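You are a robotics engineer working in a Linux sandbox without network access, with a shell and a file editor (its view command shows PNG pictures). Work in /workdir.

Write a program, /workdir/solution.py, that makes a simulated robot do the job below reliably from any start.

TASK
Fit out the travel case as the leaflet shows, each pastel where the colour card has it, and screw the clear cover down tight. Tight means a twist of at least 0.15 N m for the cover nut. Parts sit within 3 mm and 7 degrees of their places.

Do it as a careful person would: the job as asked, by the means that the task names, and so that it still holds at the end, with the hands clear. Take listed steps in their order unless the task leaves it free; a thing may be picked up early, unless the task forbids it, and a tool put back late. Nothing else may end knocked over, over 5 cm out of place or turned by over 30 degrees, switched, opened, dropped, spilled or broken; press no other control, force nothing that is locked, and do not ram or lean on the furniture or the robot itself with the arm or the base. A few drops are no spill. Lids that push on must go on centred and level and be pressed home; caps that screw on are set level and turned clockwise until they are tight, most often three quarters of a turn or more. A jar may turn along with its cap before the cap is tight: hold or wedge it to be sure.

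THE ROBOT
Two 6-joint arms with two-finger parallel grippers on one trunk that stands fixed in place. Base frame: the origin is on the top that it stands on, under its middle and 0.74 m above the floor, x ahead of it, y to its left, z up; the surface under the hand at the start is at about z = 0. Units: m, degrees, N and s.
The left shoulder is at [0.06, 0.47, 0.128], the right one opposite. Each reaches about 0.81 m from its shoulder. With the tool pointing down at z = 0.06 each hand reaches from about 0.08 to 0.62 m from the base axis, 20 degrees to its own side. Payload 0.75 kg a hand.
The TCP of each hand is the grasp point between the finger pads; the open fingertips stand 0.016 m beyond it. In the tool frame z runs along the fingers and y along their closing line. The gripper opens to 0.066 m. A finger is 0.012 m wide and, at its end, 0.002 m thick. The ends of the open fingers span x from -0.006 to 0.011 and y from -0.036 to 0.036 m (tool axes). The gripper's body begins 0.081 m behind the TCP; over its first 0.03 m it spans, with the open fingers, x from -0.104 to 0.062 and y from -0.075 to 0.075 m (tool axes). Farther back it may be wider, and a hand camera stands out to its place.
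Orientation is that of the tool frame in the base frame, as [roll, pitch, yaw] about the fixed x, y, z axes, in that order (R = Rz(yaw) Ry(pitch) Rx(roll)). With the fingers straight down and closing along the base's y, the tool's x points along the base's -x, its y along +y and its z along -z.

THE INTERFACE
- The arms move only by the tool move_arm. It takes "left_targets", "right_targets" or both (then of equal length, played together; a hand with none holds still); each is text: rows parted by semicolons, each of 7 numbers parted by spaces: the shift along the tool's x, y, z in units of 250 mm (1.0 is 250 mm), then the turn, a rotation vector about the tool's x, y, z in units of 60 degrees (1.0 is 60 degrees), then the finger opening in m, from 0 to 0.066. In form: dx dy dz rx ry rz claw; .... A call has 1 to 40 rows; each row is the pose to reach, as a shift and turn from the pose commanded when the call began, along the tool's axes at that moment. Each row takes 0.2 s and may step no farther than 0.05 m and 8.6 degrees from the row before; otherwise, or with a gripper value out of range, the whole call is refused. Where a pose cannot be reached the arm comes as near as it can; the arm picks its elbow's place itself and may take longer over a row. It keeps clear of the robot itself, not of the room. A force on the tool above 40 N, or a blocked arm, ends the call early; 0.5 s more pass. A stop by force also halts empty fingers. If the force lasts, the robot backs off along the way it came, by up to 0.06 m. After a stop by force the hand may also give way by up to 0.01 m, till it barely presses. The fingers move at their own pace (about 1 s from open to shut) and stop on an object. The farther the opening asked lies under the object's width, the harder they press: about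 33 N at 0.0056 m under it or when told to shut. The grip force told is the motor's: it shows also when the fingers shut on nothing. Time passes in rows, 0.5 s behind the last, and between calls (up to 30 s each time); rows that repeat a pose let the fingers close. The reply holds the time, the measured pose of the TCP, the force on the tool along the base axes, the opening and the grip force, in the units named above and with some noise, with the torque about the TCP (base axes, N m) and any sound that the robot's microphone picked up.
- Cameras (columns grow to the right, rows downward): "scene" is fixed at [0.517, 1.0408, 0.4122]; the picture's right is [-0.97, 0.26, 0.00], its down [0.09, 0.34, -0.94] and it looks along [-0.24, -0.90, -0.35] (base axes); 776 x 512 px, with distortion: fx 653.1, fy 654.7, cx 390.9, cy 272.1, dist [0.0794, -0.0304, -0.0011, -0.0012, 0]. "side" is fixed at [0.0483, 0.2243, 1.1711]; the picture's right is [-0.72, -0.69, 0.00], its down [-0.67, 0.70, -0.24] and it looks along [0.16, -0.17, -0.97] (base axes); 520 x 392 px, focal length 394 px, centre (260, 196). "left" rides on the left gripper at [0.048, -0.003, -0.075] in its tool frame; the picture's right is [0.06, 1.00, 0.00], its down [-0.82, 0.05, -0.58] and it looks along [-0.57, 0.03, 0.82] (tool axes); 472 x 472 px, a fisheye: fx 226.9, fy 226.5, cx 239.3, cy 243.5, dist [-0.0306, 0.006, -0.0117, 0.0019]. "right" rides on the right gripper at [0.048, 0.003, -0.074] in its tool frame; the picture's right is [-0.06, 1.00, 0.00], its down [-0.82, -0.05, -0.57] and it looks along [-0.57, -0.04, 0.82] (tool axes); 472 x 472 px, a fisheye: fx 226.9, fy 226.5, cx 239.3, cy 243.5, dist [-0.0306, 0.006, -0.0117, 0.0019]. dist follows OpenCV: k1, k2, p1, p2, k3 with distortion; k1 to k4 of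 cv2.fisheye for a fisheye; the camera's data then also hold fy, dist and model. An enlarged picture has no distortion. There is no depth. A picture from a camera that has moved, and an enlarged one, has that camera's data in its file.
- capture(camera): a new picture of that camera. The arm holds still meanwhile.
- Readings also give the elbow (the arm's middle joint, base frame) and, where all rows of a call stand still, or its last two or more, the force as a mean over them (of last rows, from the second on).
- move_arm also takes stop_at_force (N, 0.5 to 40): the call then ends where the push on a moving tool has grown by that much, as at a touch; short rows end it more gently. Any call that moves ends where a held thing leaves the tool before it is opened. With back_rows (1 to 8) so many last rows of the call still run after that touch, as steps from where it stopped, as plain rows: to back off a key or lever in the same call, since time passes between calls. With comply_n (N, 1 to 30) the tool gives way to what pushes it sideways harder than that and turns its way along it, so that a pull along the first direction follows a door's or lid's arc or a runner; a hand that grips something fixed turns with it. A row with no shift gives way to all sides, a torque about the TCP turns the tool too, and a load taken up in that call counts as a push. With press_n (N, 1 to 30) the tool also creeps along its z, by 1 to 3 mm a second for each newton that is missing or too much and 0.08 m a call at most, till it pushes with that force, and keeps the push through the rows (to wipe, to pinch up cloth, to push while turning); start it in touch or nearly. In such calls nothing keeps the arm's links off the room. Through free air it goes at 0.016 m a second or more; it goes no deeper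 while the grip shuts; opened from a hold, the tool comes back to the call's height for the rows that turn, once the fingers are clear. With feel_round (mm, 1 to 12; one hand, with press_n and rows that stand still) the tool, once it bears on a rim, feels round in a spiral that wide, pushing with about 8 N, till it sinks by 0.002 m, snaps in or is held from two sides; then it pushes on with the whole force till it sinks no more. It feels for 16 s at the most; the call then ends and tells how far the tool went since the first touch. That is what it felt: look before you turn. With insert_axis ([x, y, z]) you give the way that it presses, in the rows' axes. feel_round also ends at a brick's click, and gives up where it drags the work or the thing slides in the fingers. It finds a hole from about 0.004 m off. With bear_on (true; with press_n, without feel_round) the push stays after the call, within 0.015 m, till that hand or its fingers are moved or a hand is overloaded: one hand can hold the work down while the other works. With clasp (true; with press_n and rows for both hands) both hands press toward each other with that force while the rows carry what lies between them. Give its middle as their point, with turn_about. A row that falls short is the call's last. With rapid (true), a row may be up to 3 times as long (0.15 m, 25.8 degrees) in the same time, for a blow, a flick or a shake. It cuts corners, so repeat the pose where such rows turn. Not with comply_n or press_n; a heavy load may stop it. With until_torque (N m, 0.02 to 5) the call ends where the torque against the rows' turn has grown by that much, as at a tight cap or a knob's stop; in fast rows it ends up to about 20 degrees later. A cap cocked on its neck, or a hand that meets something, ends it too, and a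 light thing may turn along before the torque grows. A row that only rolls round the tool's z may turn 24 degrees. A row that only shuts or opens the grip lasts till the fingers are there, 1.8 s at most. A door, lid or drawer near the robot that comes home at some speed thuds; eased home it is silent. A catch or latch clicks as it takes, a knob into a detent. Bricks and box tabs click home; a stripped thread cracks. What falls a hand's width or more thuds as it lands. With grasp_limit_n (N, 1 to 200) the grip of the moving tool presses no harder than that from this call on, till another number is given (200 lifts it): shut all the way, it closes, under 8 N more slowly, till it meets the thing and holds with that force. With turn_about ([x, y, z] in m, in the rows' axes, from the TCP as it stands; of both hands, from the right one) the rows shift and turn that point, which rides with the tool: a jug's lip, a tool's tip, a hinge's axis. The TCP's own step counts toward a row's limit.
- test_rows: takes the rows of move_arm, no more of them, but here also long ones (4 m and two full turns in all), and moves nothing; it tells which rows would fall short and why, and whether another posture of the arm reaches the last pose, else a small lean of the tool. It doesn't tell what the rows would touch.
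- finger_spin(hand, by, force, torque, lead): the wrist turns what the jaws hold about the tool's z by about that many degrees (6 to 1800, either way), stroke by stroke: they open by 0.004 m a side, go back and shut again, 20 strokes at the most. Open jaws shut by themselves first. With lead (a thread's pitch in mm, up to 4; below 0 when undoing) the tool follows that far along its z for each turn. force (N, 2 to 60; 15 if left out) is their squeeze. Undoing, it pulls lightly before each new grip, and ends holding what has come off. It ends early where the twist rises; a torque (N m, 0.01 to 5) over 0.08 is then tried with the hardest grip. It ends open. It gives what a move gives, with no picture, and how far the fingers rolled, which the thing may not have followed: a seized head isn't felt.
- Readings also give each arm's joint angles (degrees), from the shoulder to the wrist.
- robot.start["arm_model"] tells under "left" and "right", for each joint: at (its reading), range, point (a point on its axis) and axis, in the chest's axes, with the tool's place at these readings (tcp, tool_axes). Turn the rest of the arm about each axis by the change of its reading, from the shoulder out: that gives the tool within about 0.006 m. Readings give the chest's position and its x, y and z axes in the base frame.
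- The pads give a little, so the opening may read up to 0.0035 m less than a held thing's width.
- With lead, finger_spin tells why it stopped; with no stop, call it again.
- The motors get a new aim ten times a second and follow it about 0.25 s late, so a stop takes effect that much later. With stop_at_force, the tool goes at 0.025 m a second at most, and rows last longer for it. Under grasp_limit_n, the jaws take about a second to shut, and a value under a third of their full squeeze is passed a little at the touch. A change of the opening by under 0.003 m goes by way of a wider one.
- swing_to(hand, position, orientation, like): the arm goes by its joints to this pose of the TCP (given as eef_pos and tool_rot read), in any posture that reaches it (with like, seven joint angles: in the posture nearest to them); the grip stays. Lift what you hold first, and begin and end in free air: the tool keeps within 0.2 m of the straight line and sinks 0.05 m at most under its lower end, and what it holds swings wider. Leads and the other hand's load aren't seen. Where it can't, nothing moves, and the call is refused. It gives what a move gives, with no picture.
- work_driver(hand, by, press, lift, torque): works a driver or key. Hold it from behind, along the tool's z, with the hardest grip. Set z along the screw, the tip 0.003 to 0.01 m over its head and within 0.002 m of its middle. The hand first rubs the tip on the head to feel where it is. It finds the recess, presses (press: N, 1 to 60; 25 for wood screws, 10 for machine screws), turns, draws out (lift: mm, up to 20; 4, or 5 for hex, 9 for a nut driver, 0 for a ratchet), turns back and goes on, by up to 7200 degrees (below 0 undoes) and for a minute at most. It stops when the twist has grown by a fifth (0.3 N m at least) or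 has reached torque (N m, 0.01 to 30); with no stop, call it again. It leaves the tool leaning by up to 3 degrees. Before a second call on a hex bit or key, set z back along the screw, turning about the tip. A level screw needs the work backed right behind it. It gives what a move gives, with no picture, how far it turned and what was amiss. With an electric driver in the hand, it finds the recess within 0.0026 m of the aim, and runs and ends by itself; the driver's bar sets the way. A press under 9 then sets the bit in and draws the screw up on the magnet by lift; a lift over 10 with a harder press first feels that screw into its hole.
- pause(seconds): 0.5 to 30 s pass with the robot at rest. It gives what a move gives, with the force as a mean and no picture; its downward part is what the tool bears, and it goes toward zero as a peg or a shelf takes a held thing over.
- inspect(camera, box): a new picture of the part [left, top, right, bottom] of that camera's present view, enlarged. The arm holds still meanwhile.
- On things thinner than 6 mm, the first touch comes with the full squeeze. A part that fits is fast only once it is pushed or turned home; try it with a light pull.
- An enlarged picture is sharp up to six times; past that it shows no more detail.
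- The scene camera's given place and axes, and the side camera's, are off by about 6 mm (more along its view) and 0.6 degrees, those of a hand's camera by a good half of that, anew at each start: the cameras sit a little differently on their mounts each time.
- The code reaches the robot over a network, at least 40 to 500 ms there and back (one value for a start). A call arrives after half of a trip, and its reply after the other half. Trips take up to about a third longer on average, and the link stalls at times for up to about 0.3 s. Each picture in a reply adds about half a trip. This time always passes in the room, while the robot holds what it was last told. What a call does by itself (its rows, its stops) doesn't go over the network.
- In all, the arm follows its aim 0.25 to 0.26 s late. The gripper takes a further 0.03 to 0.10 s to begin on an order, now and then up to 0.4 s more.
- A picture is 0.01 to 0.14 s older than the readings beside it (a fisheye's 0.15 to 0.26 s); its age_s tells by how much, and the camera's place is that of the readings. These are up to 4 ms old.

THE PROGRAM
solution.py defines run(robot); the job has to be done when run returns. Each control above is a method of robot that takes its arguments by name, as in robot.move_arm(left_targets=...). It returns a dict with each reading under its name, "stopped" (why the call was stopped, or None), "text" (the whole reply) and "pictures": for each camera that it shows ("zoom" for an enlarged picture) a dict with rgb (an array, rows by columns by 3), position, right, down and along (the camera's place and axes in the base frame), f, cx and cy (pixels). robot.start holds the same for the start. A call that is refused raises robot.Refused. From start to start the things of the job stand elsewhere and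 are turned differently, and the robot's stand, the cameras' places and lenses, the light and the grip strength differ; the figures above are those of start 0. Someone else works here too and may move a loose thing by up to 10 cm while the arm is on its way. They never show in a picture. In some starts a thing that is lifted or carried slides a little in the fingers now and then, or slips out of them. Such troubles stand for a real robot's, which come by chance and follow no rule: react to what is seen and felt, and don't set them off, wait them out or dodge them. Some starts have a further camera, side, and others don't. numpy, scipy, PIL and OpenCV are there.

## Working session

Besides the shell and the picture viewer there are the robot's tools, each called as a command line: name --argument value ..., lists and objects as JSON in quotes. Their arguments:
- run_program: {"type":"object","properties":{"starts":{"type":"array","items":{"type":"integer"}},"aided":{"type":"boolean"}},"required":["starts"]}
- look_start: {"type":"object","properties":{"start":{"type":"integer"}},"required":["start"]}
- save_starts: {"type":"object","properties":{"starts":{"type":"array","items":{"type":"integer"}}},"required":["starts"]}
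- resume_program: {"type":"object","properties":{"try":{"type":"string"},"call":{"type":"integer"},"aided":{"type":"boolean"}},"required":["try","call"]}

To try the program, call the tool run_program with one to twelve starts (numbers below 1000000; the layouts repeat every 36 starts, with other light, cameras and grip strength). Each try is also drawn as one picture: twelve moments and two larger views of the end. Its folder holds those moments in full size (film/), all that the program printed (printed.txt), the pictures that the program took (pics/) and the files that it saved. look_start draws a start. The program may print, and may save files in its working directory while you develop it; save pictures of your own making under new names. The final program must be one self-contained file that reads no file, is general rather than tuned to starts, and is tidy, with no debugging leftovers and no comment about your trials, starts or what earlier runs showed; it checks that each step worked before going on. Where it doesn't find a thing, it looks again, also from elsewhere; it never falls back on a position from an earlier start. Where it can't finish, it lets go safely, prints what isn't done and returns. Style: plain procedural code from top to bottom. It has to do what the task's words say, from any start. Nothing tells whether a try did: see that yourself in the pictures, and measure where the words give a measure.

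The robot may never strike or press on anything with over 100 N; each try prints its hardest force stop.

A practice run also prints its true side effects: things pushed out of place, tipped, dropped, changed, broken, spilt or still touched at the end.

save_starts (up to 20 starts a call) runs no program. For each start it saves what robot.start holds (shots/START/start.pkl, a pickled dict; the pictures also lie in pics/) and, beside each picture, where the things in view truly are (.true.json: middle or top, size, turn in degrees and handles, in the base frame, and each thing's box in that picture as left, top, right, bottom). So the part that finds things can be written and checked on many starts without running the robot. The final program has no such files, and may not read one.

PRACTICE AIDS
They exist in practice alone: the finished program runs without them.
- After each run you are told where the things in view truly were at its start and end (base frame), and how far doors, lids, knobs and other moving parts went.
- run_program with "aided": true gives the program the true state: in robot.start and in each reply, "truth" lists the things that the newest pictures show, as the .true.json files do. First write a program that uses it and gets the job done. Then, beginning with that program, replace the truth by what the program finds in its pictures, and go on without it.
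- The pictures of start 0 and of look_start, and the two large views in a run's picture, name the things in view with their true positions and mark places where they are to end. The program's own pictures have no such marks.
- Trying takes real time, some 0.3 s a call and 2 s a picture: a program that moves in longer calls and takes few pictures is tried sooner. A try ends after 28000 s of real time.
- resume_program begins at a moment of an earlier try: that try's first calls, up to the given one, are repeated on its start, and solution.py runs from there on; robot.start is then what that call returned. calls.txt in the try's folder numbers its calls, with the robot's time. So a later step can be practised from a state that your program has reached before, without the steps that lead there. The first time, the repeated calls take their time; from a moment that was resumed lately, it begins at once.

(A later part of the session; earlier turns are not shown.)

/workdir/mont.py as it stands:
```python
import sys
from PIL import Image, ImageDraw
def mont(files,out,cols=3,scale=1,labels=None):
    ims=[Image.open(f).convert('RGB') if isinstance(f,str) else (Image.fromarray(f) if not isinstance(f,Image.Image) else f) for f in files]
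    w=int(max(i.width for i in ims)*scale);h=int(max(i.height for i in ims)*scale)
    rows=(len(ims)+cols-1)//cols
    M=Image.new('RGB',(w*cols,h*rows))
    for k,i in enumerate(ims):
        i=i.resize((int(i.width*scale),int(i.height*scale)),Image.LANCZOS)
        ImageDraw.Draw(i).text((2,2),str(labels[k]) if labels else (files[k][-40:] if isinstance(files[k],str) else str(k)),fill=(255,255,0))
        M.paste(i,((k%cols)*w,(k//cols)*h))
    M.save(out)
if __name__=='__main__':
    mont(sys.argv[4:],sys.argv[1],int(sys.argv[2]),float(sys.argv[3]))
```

View /workdir/v/a.png

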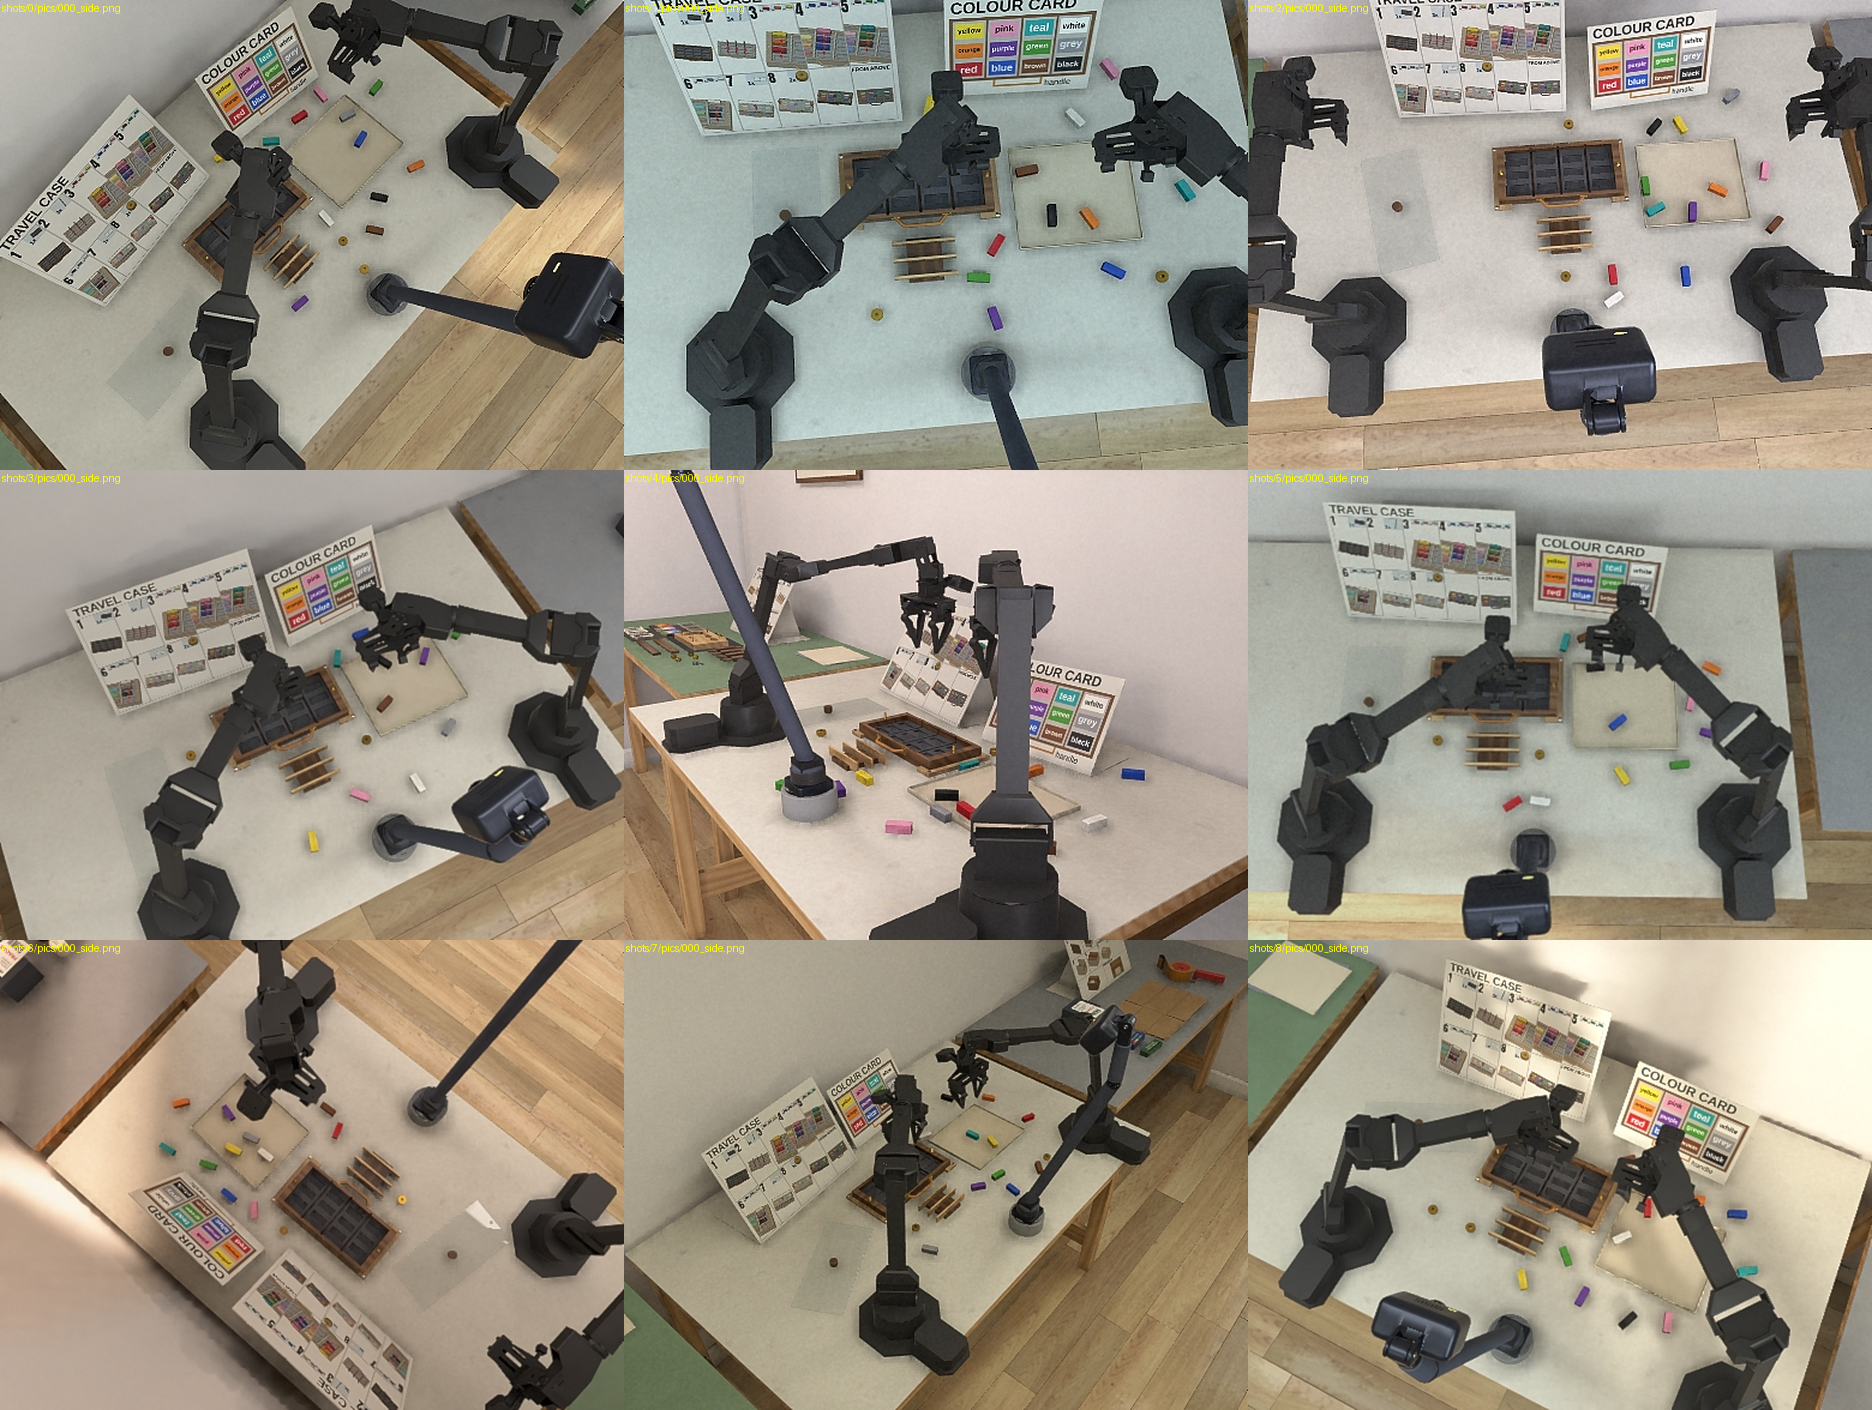

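View /workdir/v/b.png

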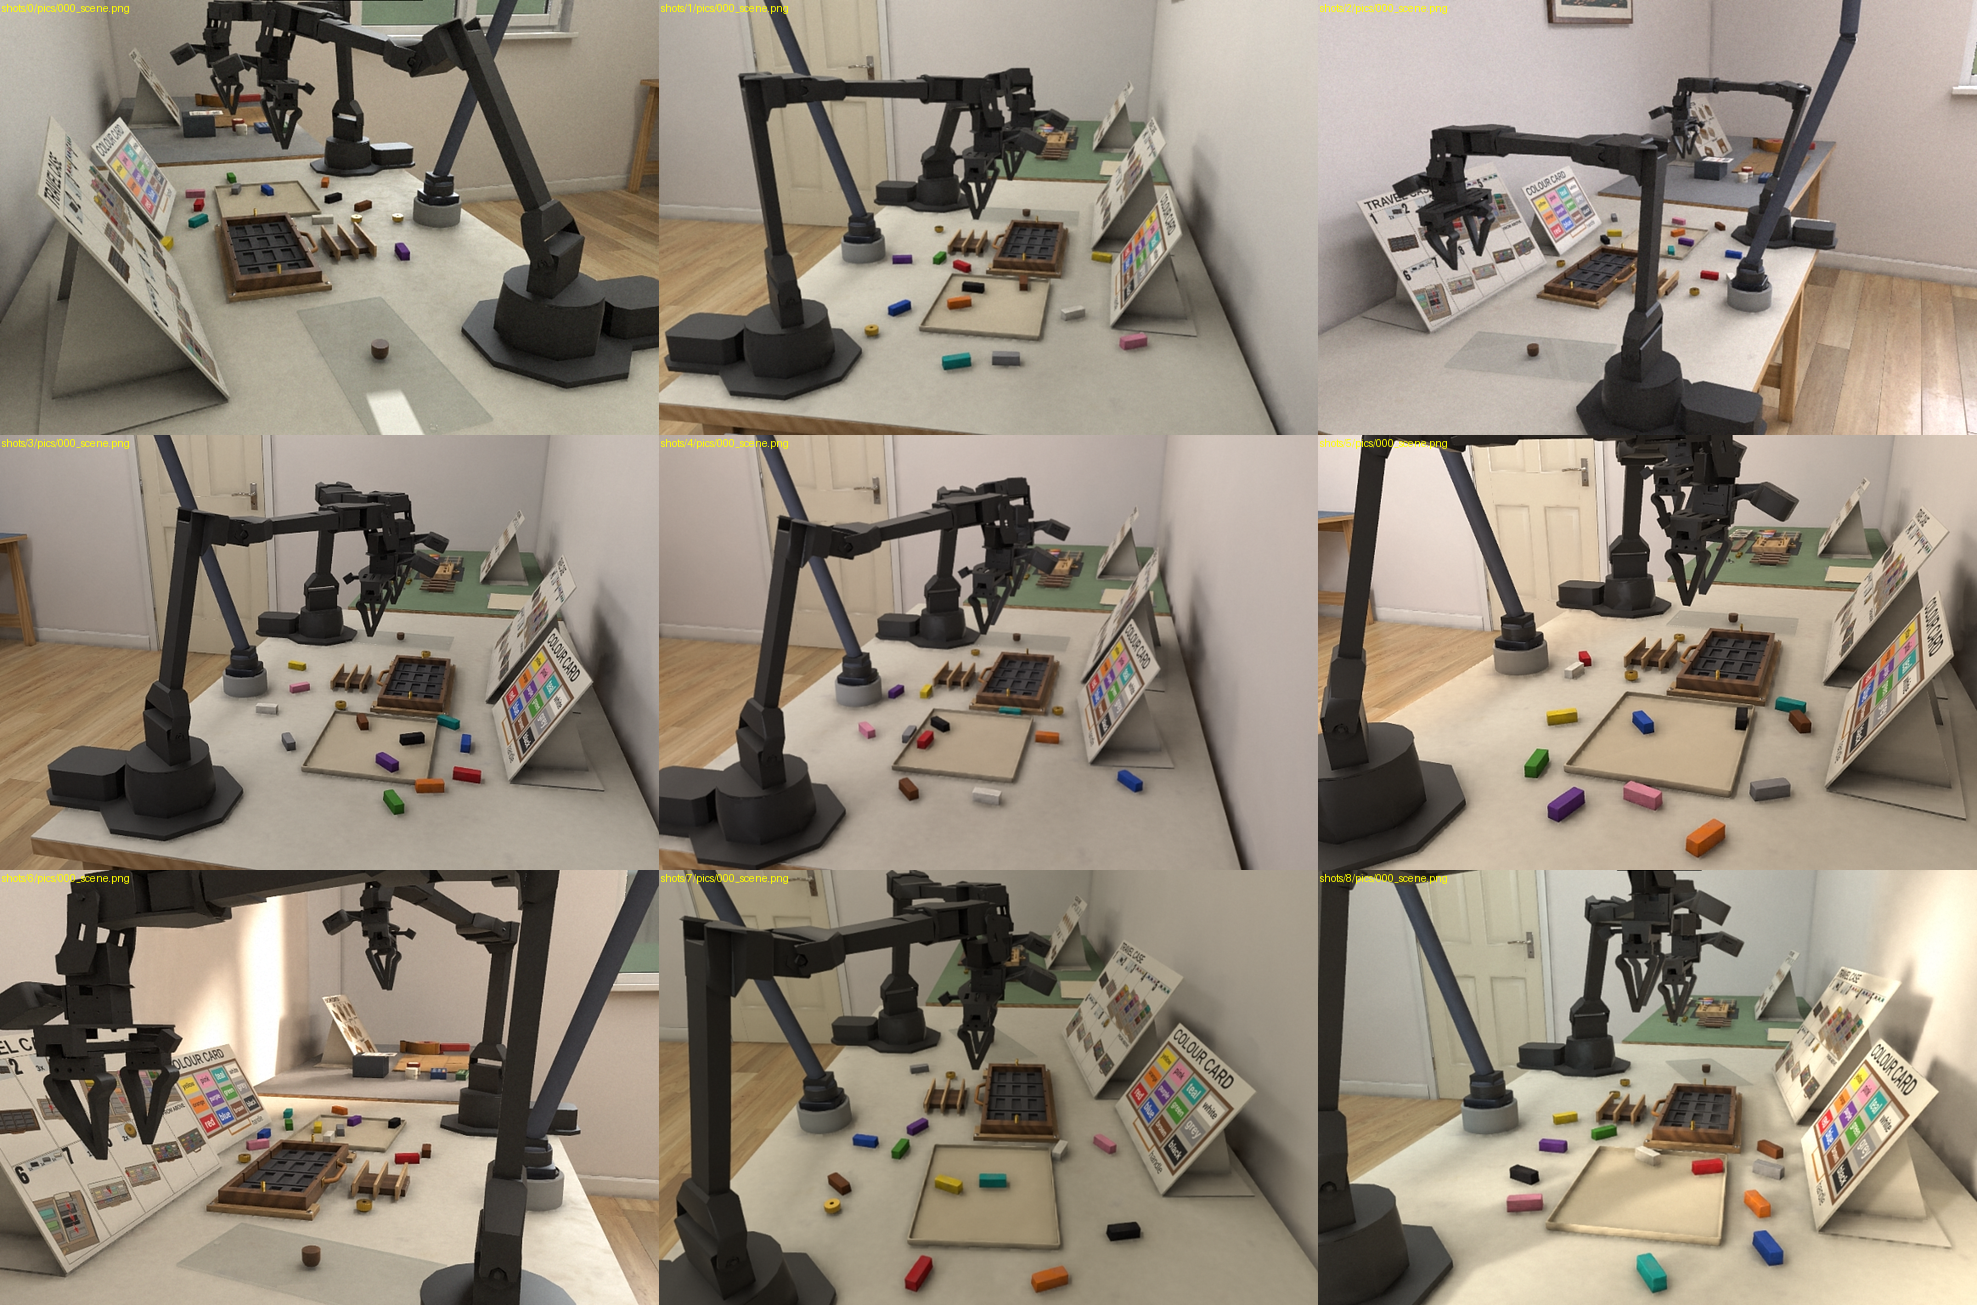

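```bash
cd /workdir; cat > stats.py <<'E'
import json,pickle,glob,numpy as np
P=[]
for s in range(36):
    T={}
    for f in glob.glob(f'shots/{s}/pics/*.true.json'):
        d=json.load(open(f))
        for t in d['things']: T[(t['name'],tuple(t['centre']))]=t
    st=pickle.load(open(f'shots/{s}/start.pkl','rb'))
    print(s,len(T),[(t['centre'][:2],t['yaw']) for t in T.values() if 'divider' in t['name']][1:2],[(t['centre'],t['yaw'],t['size']) for t in T.values() if 'cover' in t['name']],[t for t in T.values() if not any(k in t['name'] for k in ['divider','cover','stick'])], list(st['pictures']), st['left_eef_pos'],st['right_eef_pos'], {tuple(t['size']) for t in T.values() if 'cover' not in t['name']})
    P+=[t['centre']+[t['yaw'],t['tilt']] for t in T.values() if 'stick' in t['name']]
P=np.array(P);print(P.min(0),P.max(0))
from PIL import Image,ImageDraw
im=Image.new('RGB',(1200,800),'white');d=ImageDraw.Draw(im)
f=lambda x,y:(600-y*1000,750-x*1000)
for v in np.arange(-.6,.61,.1): d.line([f(0,v),f(.7,v)],fill='#ddd'); d.text(f(0,v),f'{v:.1f}',fill='black')
for v in np.arange(0,.71,.1): d.line([f(v,-.6),f(v,.6)],fill='#ddd'); d.text(f(v,.58),f'{v:.1f}',fill='black')
for x,y,z,a,t in P:
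    c,s=np.cos(np.radians(a))*.0225,np.sin(np.radians(a))*.0225
    d.line([f(x-c,y-s),f(x+c,y+s)],fill='red' if z>.01 else 'blue',width=2)
im.save('v/a.png')
E
python3 stats.py
cat > solution.py <<'E'
def run(robot):
    robot.inspect(camera='side', box=[95,0,185,60])
    robot.inspect(camera='side', box=[180,0,270,60])
    robot.inspect(camera='side', box=[95,45,185,105])
    robot.inspect(camera='side', box=[180,45,270,105])
    robot.inspect(camera='side', box=[195,105,325,215])
    robot.inspect(camera='scene', box=[30,190,260,400])
    robot.inspect(camera='scene', box=[250,270,430,380])
    robot.inspect(camera='scene', box=[140,370,360,470])
E
```

```text
0 16 [([0.23, 0.1], 0.0)] [([0.294, 0.458, 0.011], -86.0, [0.295, 0.137, 0.022])] [] ['scene', 'right', 'left', 'side'] [0.3466, 0.0627, 0.2111] [0.3996, -0.3025, 0.2132] {(0.045, 0.017, 0.017), (0.005, 0.126, 0.022)}
1 16 [([0.23, 0.1], 0.0)] [([0.342, 0.371, 0.011], 0.0, [0.295, 0.137, 0.022])] [] ['scene', 'right', 'left', 'side'] [0.3493, 0.0429, 0.2107] [0.3306, -0.2546, 0.2139] {(0.045, 0.017, 0.017), (0.005, 0.126, 0.022)}
2 16 [([0.23, 0.0], 0.0)] [([0.326, 0.388, 0.011], -169.0, [0.295, 0.137, 0.022])] [] ['scene', 'right', 'left', 'side'] [0.3951, 0.47, 0.2286] [0.3345, -0.4984, 0.2356] {(0.045, 0.017, 0.017), (0.005, 0.126, 0.022)}
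3 16 [([0.23, 0.1], 0.0)] [([0.299, 0.473, 0.011], 177.0, [0.295, 0.137, 0.022])] [] ['scene', 'right', 'left', 'side'] [0.3217, 0.145, 0.2132] [0.3255, -0.1348, 0.2131] {(0.045, 0.017, 0.017), (0.005, 0.126, 0.022)}
4 16 [([0.18, 0.15], 0.0)] [([0.276, 0.482, 0.011], -2.0, [0.295, 0.137, 0.022])] [] ['scene', 'right', 'left', 'side'] [0.3353, 0.1115, 0.25] [0.3256, -0.1338, 0.2362] {(0.045, 0.017, 0.017), (0.005, 0.126, 0.022)}
5 16 [([0.23, 0.1], 0.0)] [([0.344, 0.398, 0.011], 0.0, [0.295, 0.137, 0.022])] [] ['scene', 'right', 'left', 'side'] [0.2807, 0.0667, 0.2645] [0.378, -0.1748, 0.2125] {(0.045, 0.017, 0.017), (0.005, 0.126, 0.022)}
6 16 [([0.23, 0.0], 0.0)] [([0.268, 0.294, 0.011], 168.0, [0.295, 0.137, 0.022])] [] ['scene', 'right', 'left', 'side'] [0.3942, 0.4679, 0.2019] [0.2686, -0.232, 0.3301] {(0.045, 0.017, 0.017), (0.005, 0.126, 0.022)}
7 16 [([0.23, 0.1], 0.0)] [([0.31, 0.458, 0.011], 119.0, [0.295, 0.137, 0.022])] [] ['scene', 'right', 'left', 'side'] [0.3267, 0.1348, 0.213] [0.324, -0.138, 0.213] {(0.045, 0.017, 0.017), (0.005, 0.126, 0.022)}
8 16 [([0.23, 0.1], 0.0)] [([0.373, 0.46, 0.011], 114.0, [0.295, 0.137, 0.022])] [] ['scene', 'right', 'left', 'side'] [0.3396, 0.0939, 0.2118] [0.319, -0.1504, 0.2627] {(0.045, 0.017, 0.017), (0.005, 0.126, 0.022)}
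9 16 [([0.18, 0.1], 0.0)] [([0.32, 0.363, 0.011], -172.0, [0.295, 0.137, 0.022])] [] ['scene', 'right', 'left', 'side'] [0.2876, -0.0084, 0.2145] [0.2965, -0.2953, 0.3163] {(0.045, 0.017, 0.017), (0.005, 0.126, 0.022)}
10 16 [([0.18, 0.1], 0.0)] [([0.239, 0.473, 0.011], -110.0, [0.295, 0.137, 0.022])] [] ['scene', 'right', 'left', 'side'] [0.3361, 0.1074, 0.2527] [0.3206, -0.1481, 0.2714] {(0.045, 0.017, 0.017), (0.005, 0.126, 0.022)}
11 16 [([0.23, 0.15], 0.0)] [([0.302, 0.505, 0.011], -21.0, [0.295, 0.137, 0.022])] [] ['scene', 'right', 'left', 'side'] [0.318, 0.1543, 0.2526] [0.3326, -0.1138, 0.2123] {(0.045, 0.017, 0.017), (0.005, 0.126, 0.022)}
12 16 [([0.23, 0.1], 0.0)] [([0.292, 0.37, 0.011], -175.0, [0.295, 0.137, 0.022])] [] ['scene', 'right', 'left', 'side'] [0.2877, 0.0167, 0.2336] [0.3819, -0.423, 0.2632] {(0.045, 0.017, 0.017), (0.005, 0.126, 0.022)}
13 16 [([0.23, 0.1], 0.0)] [([0.371, 0.482, 0.011], -100.0, [0.295, 0.137, 0.022])] [] ['scene', 'right', 'left', 'side'] [0.3147, 0.1615, 0.2655] [0.3252, -0.1347, 0.2457] {(0.045, 0.017, 0.017), (0.005, 0.126, 0.022)}
14 16 [([0.23, 0.1], 0.0)] [([0.388, 0.466, 0.011], 97.0, [0.295, 0.137, 0.022])] [] ['scene', 'right', 'left', 'side'] [0.312, 0.1665, 0.2445] [0.3392, -0.0907, 0.2119] {(0.045, 0.017, 0.017), (0.005, 0.126, 0.022)}
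15 16 [([0.23, 0.1], 0.0)] [([0.37, 0.478, 0.011], 169.0, [0.295, 0.137, 0.022])] [] ['scene', 'right', 'left', 'side'] [0.2768, 0.0835, 0.2738] [0.3186, -0.1513, 0.2635] {(0.045, 0.017, 0.017), (0.005, 0.126, 0.022)}
16 16 [([0.23, 0.1], 0.0)] [([0.324, 0.479, 0.011], 24.0, [0.295, 0.137, 0.022])] [] ['scene', 'right', 'left', 'side'] [0.3429, 0.0826, 0.2444] [0.359, -0.2128, 0.2133] {(0.045, 0.017, 0.017), (0.005, 0.126, 0.022)}
17 16 [([0.23, 0.1], 0.0)] [([0.339, 0.476, 0.011], 106.0, [0.295, 0.137, 0.022])] [] ['scene', 'right', 'left', 'side'] [0.3321, 0.1192, 0.2122] [0.3064, -0.1754, 0.2672] {(0.045, 0.017, 0.017), (0.005, 0.126, 0.022)}
18 16 [([0.23, 0.1], 0.0)] [([0.298, 0.45, 0.011], -57.0, [0.295, 0.137, 0.022])] [] ['scene', 'right', 'left', 'side'] [0.35, 0.038, 0.2108] [0.4209, -0.3168, 0.2132] {(0.045, 0.017, 0.017), (0.005, 0.126, 0.022)}
19 16 [([0.18, 0.1], 0.0)] [([0.356, 0.457, 0.011], -93.0, [0.295, 0.137, 0.022])] [] ['scene', 'right', 'left', 'side'] [0.3363, 0.2477, 0.2134] [0.2753, -0.0844, 0.2612] {(0.045, 0.017, 0.017), (0.005, 0.126, 0.022)}
20 16 [([0.23, 0.05], 0.0)] [([0.363, 0.428, 0.011], -118.0, [0.295, 0.137, 0.022])] [] ['scene', 'right', 'left', 'side'] [0.3447, 0.0728, 0.2115] [0.3007, -0.1857, 0.2657] {(0.045, 0.017, 0.017), (0.005, 0.126, 0.022)}
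21 16 [([0.23, 0.1], 0.0)] [([0.324, 0.407, 0.011], 11.0, [0.295, 0.137, 0.022])] [] ['scene', 'right', 'left', 'side'] [0.2874, 0.0108, 0.2113] [0.3194, -0.3174, 0.2644] {(0.045, 0.017, 0.017), (0.005, 0.126, 0.022)}
22 16 [([0.18, 0.15], 0.0)] [([0.326, 0.532, 0.011], -87.0, [0.295, 0.137, 0.022])] [] ['scene', 'right', 'left', 'side'] [0.3237, 0.1416, 0.2128] [0.3347, -0.1073, 0.212] {(0.045, 0.017, 0.017), (0.005, 0.126, 0.022)}
23 16 [([0.23, 0.1], 0.0)] [([0.368, 0.463, 0.011], -149.0, [0.295, 0.137, 0.022])] [] ['scene', 'right', 'left', 'side'] [0.2771, 0.0805, 0.2686] [0.2999, -0.1873, 0.2968] {(0.045, 0.017, 0.017), (0.005, 0.126, 0.022)}
24 16 [([0.23, 0.1], 0.0)] [([0.32, 0.465, 0.011], 36.0, [0.295, 0.137, 0.022])] [] ['scene', 'right', 'left', 'side'] [0.2878, 0.01, 0.2111] [0.3973, -0.3364, 0.2143] {(0.045, 0.017, 0.017), (0.005, 0.126, 0.022)}
25 16 [([0.18, 0.15], 0.0)] [([0.251, 0.533, 0.011], -67.0, [0.295, 0.137, 0.022])] [] ['scene', 'right', 'left', 'side'] [0.3504, 0.0384, 0.2107] [0.38, -0.2973, 0.248] {(0.045, 0.017, 0.017), (0.005, 0.126, 0.022)}
26 16 [([0.23, 0.15], 0.0)] [([0.278, 0.46, 0.011], 6.0, [0.295, 0.137, 0.022])] [] ['scene', 'right', 'left', 'side'] [0.301, 0.1865, 0.2475] [0.3343, -0.1105, 0.24] {(0.045, 0.017, 0.017), (0.005, 0.126, 0.022)}
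27 16 [([0.23, 0.1], 0.0)] [([0.383, 0.448, 0.011], -97.0, [0.295, 0.137, 0.022])] [] ['scene', 'right', 'left', 'side'] [0.3439, 0.0784, 0.2117] [0.2756, -0.222, 0.3179] {(0.045, 0.017, 0.017), (0.005, 0.126, 0.022)}
28 16 [([0.23, 0.1], 0.0)] [([0.283, 0.451, 0.011], -159.0, [0.295, 0.137, 0.022])] [] ['scene', 'right', 'left', 'side'] [0.3444, 0.0752, 0.2418] [0.3676, -0.1963, 0.2134] {(0.045, 0.017, 0.017), (0.005, 0.126, 0.022)}
29 16 [([0.23, 0.1], 0.0)] [([0.375, 0.459, 0.011], -122.0, [0.295, 0.137, 0.022])] [] ['scene', 'right', 'left', 'side'] [0.2875, 0.013, 0.2111] [0.2885, -0.2047, 0.2779] {(0.045, 0.017, 0.017), (0.005, 0.126, 0.022)}
30 16 [([0.23, 0.1], 0.0)] [([0.297, 0.437, 0.011], 159.0, [0.295, 0.137, 0.022])] [] ['scene', 'right', 'left', 'side'] [0.3454, 0.07, 0.2114] [0.3628, -0.2058, 0.2137] {(0.045, 0.017, 0.017), (0.005, 0.126, 0.022)}
31 16 [([0.18, 0.15], 0.0)] [([0.267, 0.488, 0.011], 104.0, [0.295, 0.137, 0.022])] [] ['scene', 'right', 'left', 'side'] [0.3431, 0.0848, 0.2427] [0.3241, -0.1373, 0.2572] {(0.045, 0.017, 0.017), (0.005, 0.126, 0.022)}
32 16 [([0.18, 0.15], 0.0)] [([0.215, 0.496, 0.011], -86.0, [0.295, 0.137, 0.022])] [] ['scene', 'right', 'left', 'side'] [0.3254, 0.1375, 0.2483] [0.3222, -0.1409, 0.2132] {(0.045, 0.017, 0.017), (0.005, 0.126, 0.022)}
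33 16 [([0.23, 0.1], 0.0)] [([0.324, 0.432, 0.011], -159.0, [0.295, 0.137, 0.022])] [] ['scene', 'right', 'left', 'side'] [0.3336, 0.115, 0.2332] [0.375, -0.2669, 0.2138] {(0.045, 0.017, 0.017), (0.005, 0.126, 0.022)}
34 16 [([0.18, 0.1], 0.0)] [([0.229, 0.443, 0.011], 98.0, [0.295, 0.137, 0.022])] [] ['scene', 'right', 'left', 'side'] [0.32, 0.15, 0.2345] [0.3292, -0.1227, 0.2126] {(0.045, 0.017, 0.017), (0.005, 0.126, 0.022)}
35 16 [([0.23, 0.1], 0.0)] [([0.339, 0.46, 0.011], -99.0, [0.295, 0.137, 0.022])] [] ['scene', 'right', 'left', 'side'] [0.2831, 0.0571, 0.2626] [0.3106, -0.1688, 0.2719] {(0.045, 0.017, 0.017), (0.005, 0.126, 0.022)}
[-9.00e-03 -5.24e-01  8.00e-03 -1.80e+02  0.00e+00] [6.06e-01 2.54e-01 1.20e-02 1.80e+02 0.00e+00]
```

View /workdir/v/a.png

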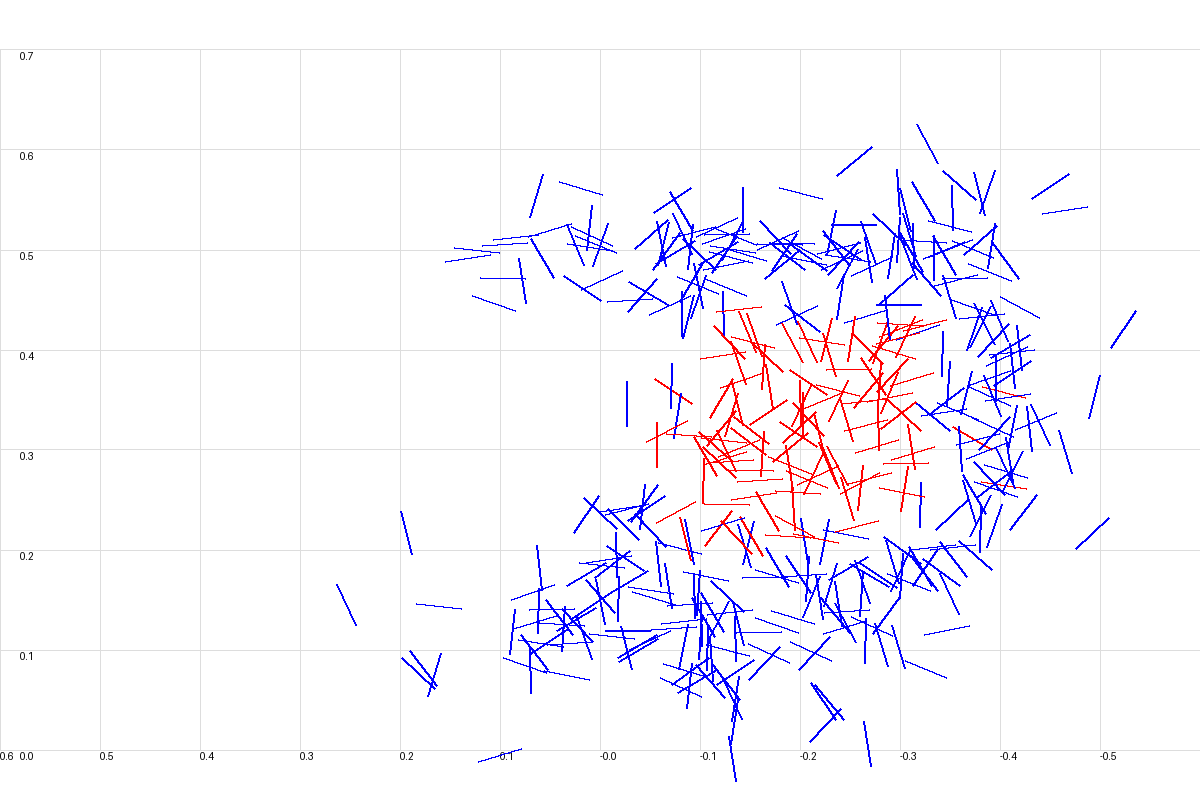

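run_program --starts '[2]' --aided true

```text
start 2: the program ran to its end; ended at 2 s after 8 calls; force stops 0; side effects: none; picture: runs/004_start2/film.png
truly, at the start (base frame, m): case divider middle [0.196, 0.0, 0.015], turned 0.0 degrees; case divider middle [0.23, 0.0, 0.015], turned 0.0 degrees; case divider middle [0.264, 0.0, 0.015], turned 0.0 degrees; yellow half stick middle [0.492, -0.309, 0.008], turned 21.0 degrees; orange half stick middle [0.311, -0.373, 0.012], turned 59.0 degrees; red half stick middle [0.126, -0.102, 0.008], turned 1.0 degrees; pink half stick middle [0.353, -0.494, 0.008], turned 165.0 degrees; purple half stick middle [0.261, -0.304, 0.012], turned 171.0 degrees; blue half stick middle [0.109, -0.266, 0.008], turned -2.0 degrees; teal half stick middle [0.274, -0.218, 0.012], turned 115.0 degrees; green half stick middle [0.335, -0.202, 0.012], turned -180.0 degrees; brown half stick middle [0.216, -0.492, 0.008], turned 133.0 degrees; white half stick middle [0.068, -0.097, 0.008], turned 120.0 degrees; grey half stick middle [0.563, -0.45, 0.008], turned 123.0 degrees; black half stick middle [0.492, -0.244, 0.008], turned -44.0 degrees; clear case cover middle [0.326, 0.388, 0.011], turned -169.0 degrees
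truly, at the end (base frame, m): case divider middle [0.196, 0.0, 0.015], turned 0.0 degrees; case divider middle [0.23, 0.0, 0.015], turned 0.0 degrees; case divider middle [0.264, 0.0, 0.015], turned 0.0 degrees; yellow half stick middle [0.492, -0.309, 0.008], turned 21.0 degrees; orange half stick middle [0.311, -0.373, 0.012], turned 59.0 degrees; red half stick middle [0.126, -0.102, 0.008], turned 1.0 degrees; pink half stick middle [0.353, -0.494, 0.008], turned 165.0 degrees; purple half stick middle [0.261, -0.304, 0.012], turned 171.0 degrees; blue half stick middle [0.109, -0.266, 0.008], turned -2.0 degrees; teal half stick middle [0.274, -0.218, 0.012], turned 115.0 degrees; green half stick middle [0.335, -0.202, 0.012], turned -180.0 degrees; brown half stick middle [0.216, -0.492, 0.008], turned 133.0 degrees; white half stick middle [0.068, -0.097, 0.008], turned 120.0 degrees; grey half stick middle [0.563, -0.45, 0.008], turned 123.0 degrees; black half stick middle [0.492, -0.244, 0.008], turned -44.0 degrees; clear case cover middle [0.326, 0.388, 0.011], turned -169.0 degrees
```

```bash
cd /workdir; ls -R runs/004_start2 | head -60; cat runs/004_start2/calls.txt; cat runs/004_start2/pics/001_zoom.json; python3 mont.py v/a.png 2 1 runs/004_start2/pics/00[1-4]*zoom.png;  python3 mont.py v/b.png 2 1 runs/004_start2/pics/00[5-8]*zoom.png; python3 -c "
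from PIL import Image;print(Image.open('v/a.png').size)"
```

```text
runs/004_start2:
calls.txt
film
film.png
pics
printed.txt
solution.py

runs/004_start2/film:
00_0s.png
01_0s.png
02_0s.png
03_0s.png
04_0s.png
05_0s.png
06_2s.png
07_2s.png
08_2s.png
09_2s.png
10_2s.png
11_2s.png

runs/004_start2/pics:
000_left.json
000_left.png
000_right.json
000_right.png
000_scene.json
000_scene.png
000_side.json
000_side.png
001_zoom.json
001_zoom.png
002_zoom.json
002_zoom.png
003_zoom.json
003_zoom.png
004_zoom.json
004_zoom.png
005_zoom.json
005_zoom.png
006_zoom.json
006_zoom.png
007_zoom.json
007_zoom.png
008_zoom.json
008_zoom.png
1 0.1 s inspect
2 0.3 s inspect
3 0.6 s inspect
4 0.8 s inspect
5 1.0 s inspect
6 1.2 s inspect
7 1.4 s inspect
8 1.6 s inspect
{"position": [-0.1413, 0.0377, 1.1898], "right": [-0.0717, -0.9974, 0.0], "down": [-0.9505, 0.0683, -0.3031], "along": [0.3023, -0.0217, -0.953], "f": 2576.2, "cx": 953.3, "cy": 1132.4, "age_s": 0.112}(1040, 784)
```

View /workdir/v/a.png

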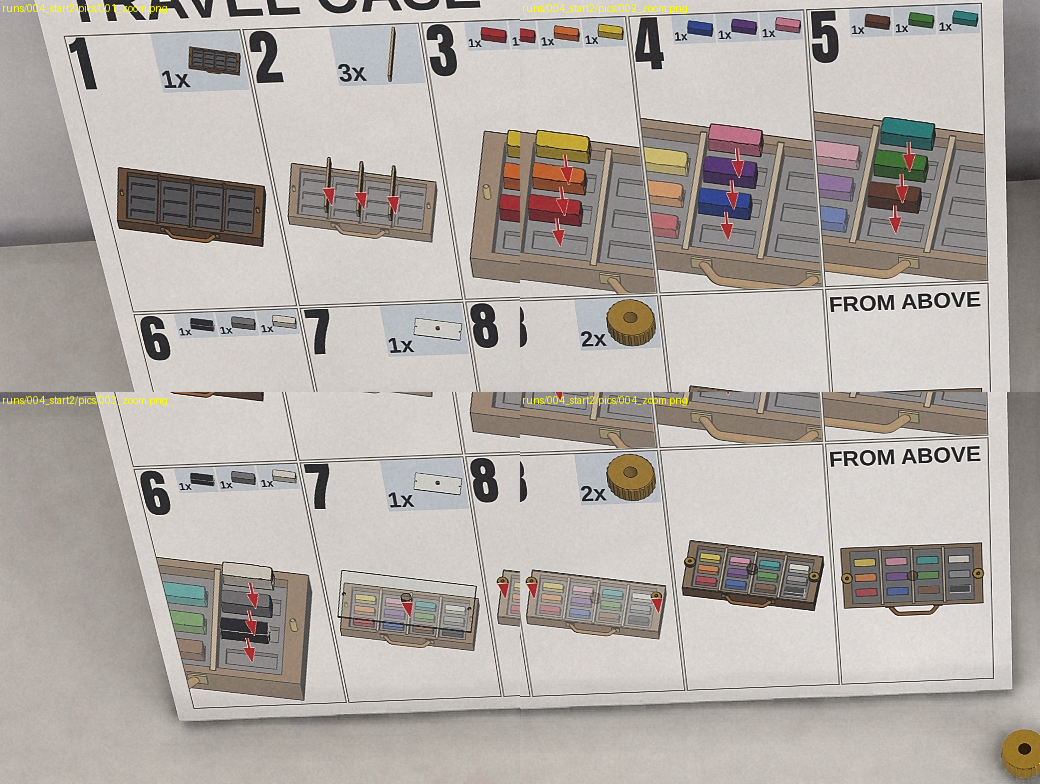

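View /workdir/v/b.png

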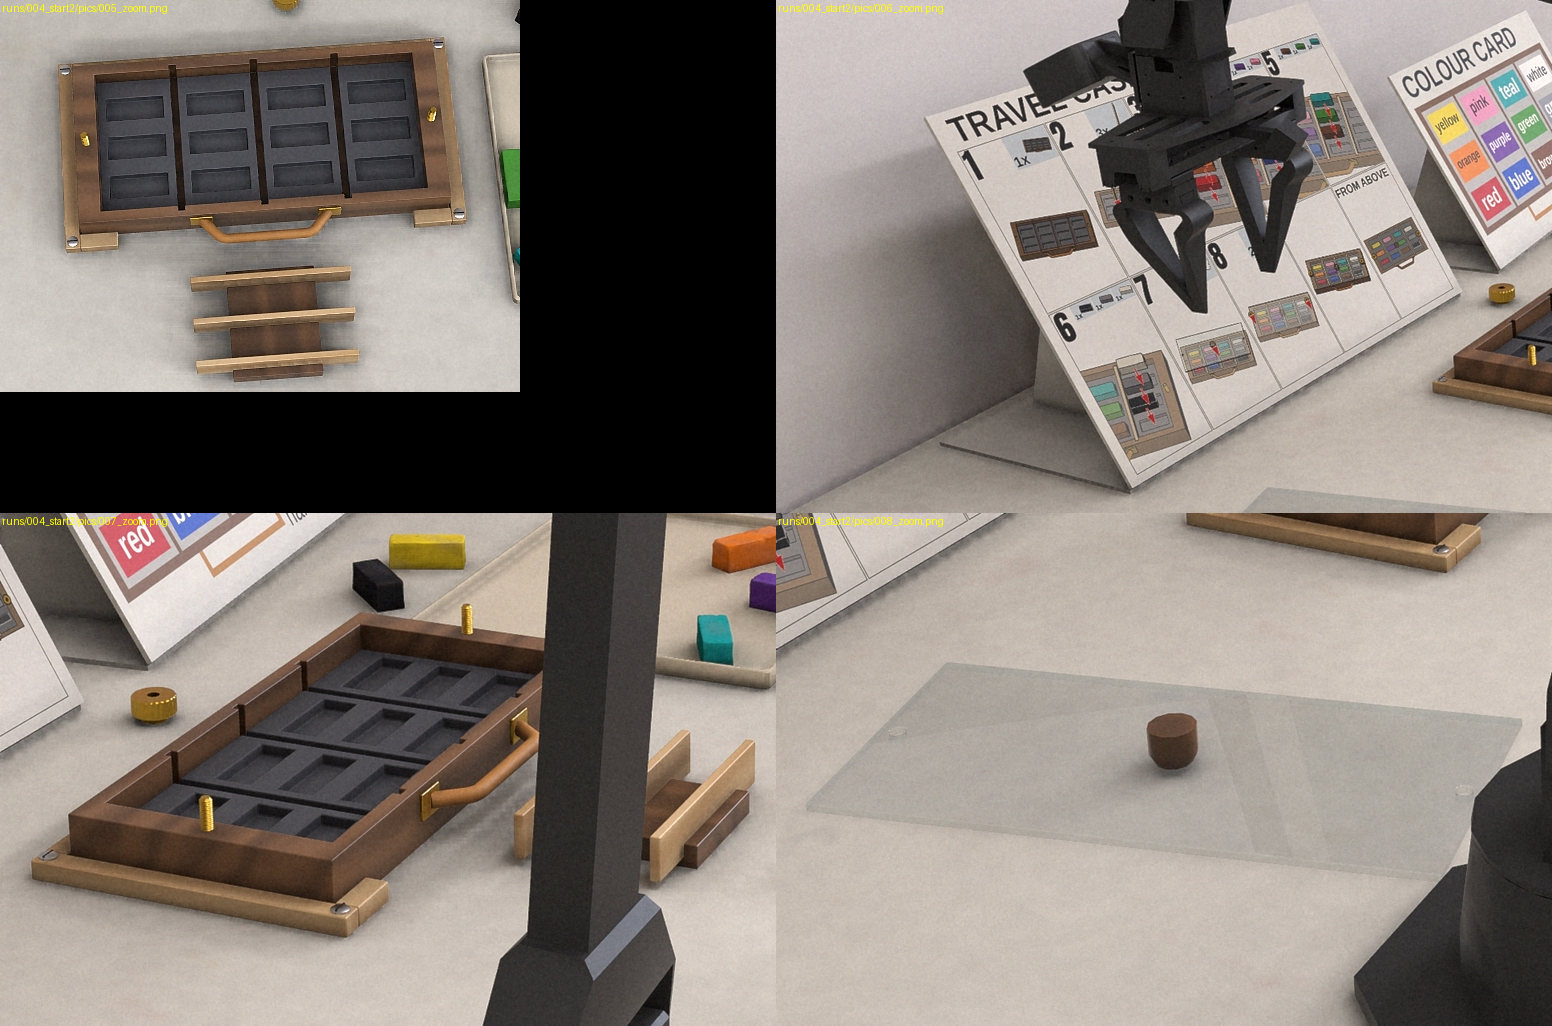

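View /workdir/runs/004_start2/film.png

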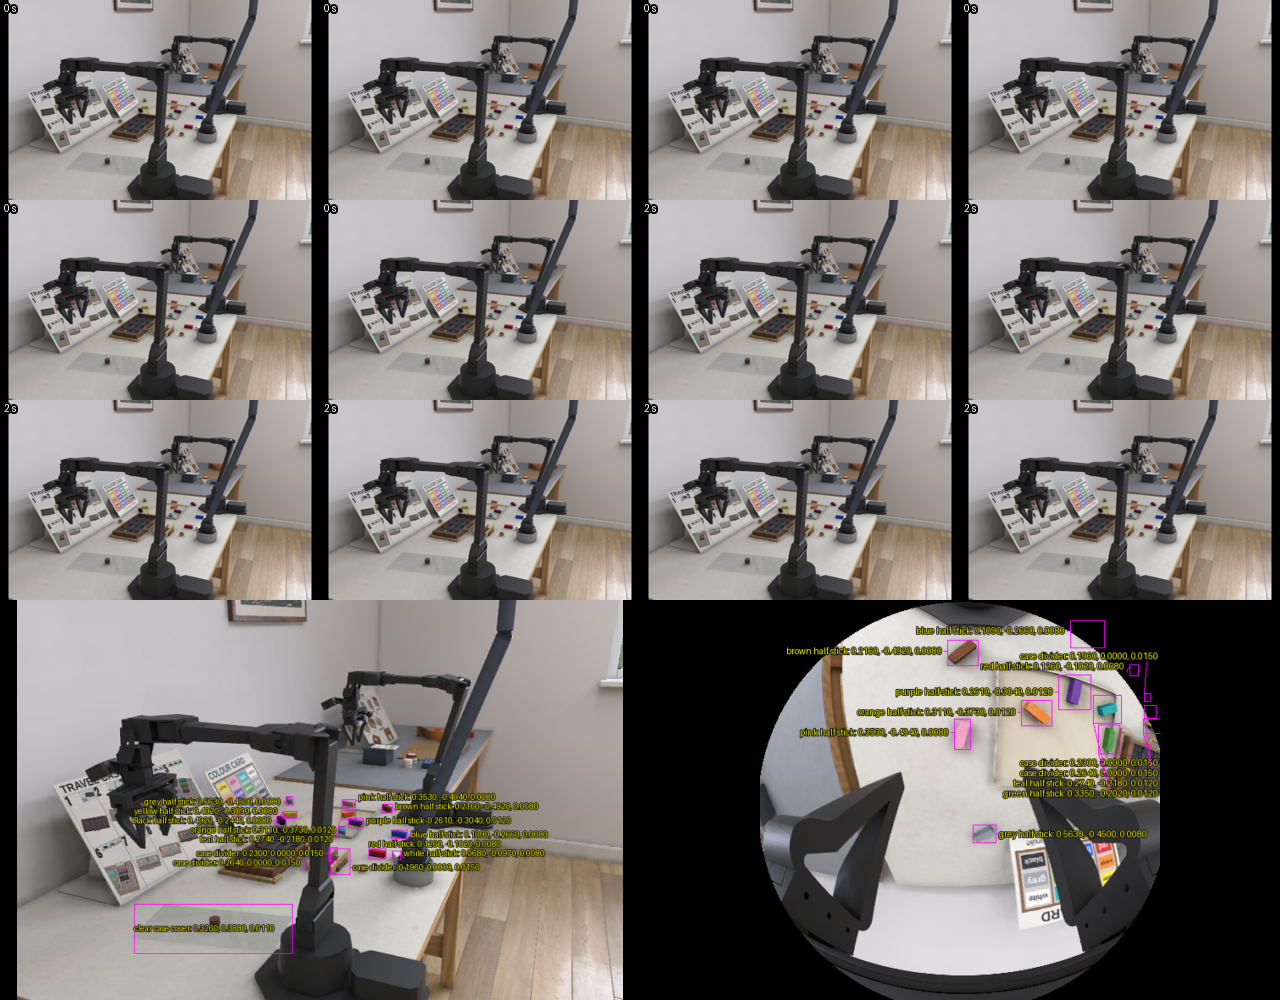

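```bash
cd /workdir
cat > solution.py <<'E'
import time, pickle, numpy as np
from scipy.spatial.transform import Rotation as Rot
def run(robot):
    def mv(rows,hand='left',**kw):
        t=time.time()
        r=robot.move_arm(**{hand+'_targets':';'.join(' '.join('%.5f'%v for v in (*(np.array(q[:3])/.25),*(np.array(q[3:6])/60),q[6])) for q in rows)},**kw)
        print(rows[-1],len(rows),'->',r['t'],r[hand+'_eef_pos'],r[hand+'_tool_rot'],r[hand+'_force'],r[hand+'_torque'],r[hand+'_grip_width'],r[hand+'_joint angles'],r['stopped'],list(r['pictures']),round(time.time()-t,2))
        return r
    print(dir(robot))
    r=mv([[0,0,0,0,0,0,.066]])
    print(r['text']); print(r.keys())
    mv([[0,0.05*k,0,0,0,0,.066] for k in (1,2,3,4)])
    mv([[0,0,0,0,0,0,.066]]*3)
    for i in range(5): mv([[0,0.001,0,0,0,0,.066]])
    for i in range(6): mv([[0,-0.001,0,0,0,0,.066]])
    for i in range(5): mv([[0.001,0,0,0,0,0,.066]])
    for i in range(6): mv([[-0.001,0,0,0,0,0,.066]])
    for i in range(5): mv([[0,0,0.001,0,0,0,.066]])
    for i in range(6): mv([[0,0,-0.001,0,0,0,.066]])
    t=time.time();r=robot.capture(camera='left');print(time.time()-t, r.keys(), r['text'])
    t=time.time();r=robot.inspect(camera='left',box=[136,100,336,300]);print(time.time()-t, r.keys(), r['text'])
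    print(robot.test_rows(left_targets='0 -3 0 0 0 0 0.066; 0 0 0 0 0 3 0.066')['text'])
    mv([[0.04*k,0,0.04*k,0,0,0,.0] for k in (1,2,3,4)])
    r=mv([[0,0,0.01*k,0,0,0,.0] for k in range(1,8)],stop_at_force=6);print(r['text'])
    mv([[0,0,0,0,0,0,.0]]*3)
    robot.capture(camera='left')
    robot.capture(camera='scene')
    mv([[0,0,-0.02,0,0,0,.0]]*3)
    r=mv([[0,0,0.002*k,0,0,0,.0] for k in range(1,20)],stop_at_force=10);print(r['text'])
    mv([[0,0,-0.02,0,0,0,.0]]*3)
    r=mv([[0,0,0,0,0,0,.0]]*20,press_n=5);print(r['text'])
    mv([[0,0,0,0,0,0,.0]]*3)
    mv([[0,0,-0.04,0,0,0,.0]]*3)
E
```

```text
(no output)
```

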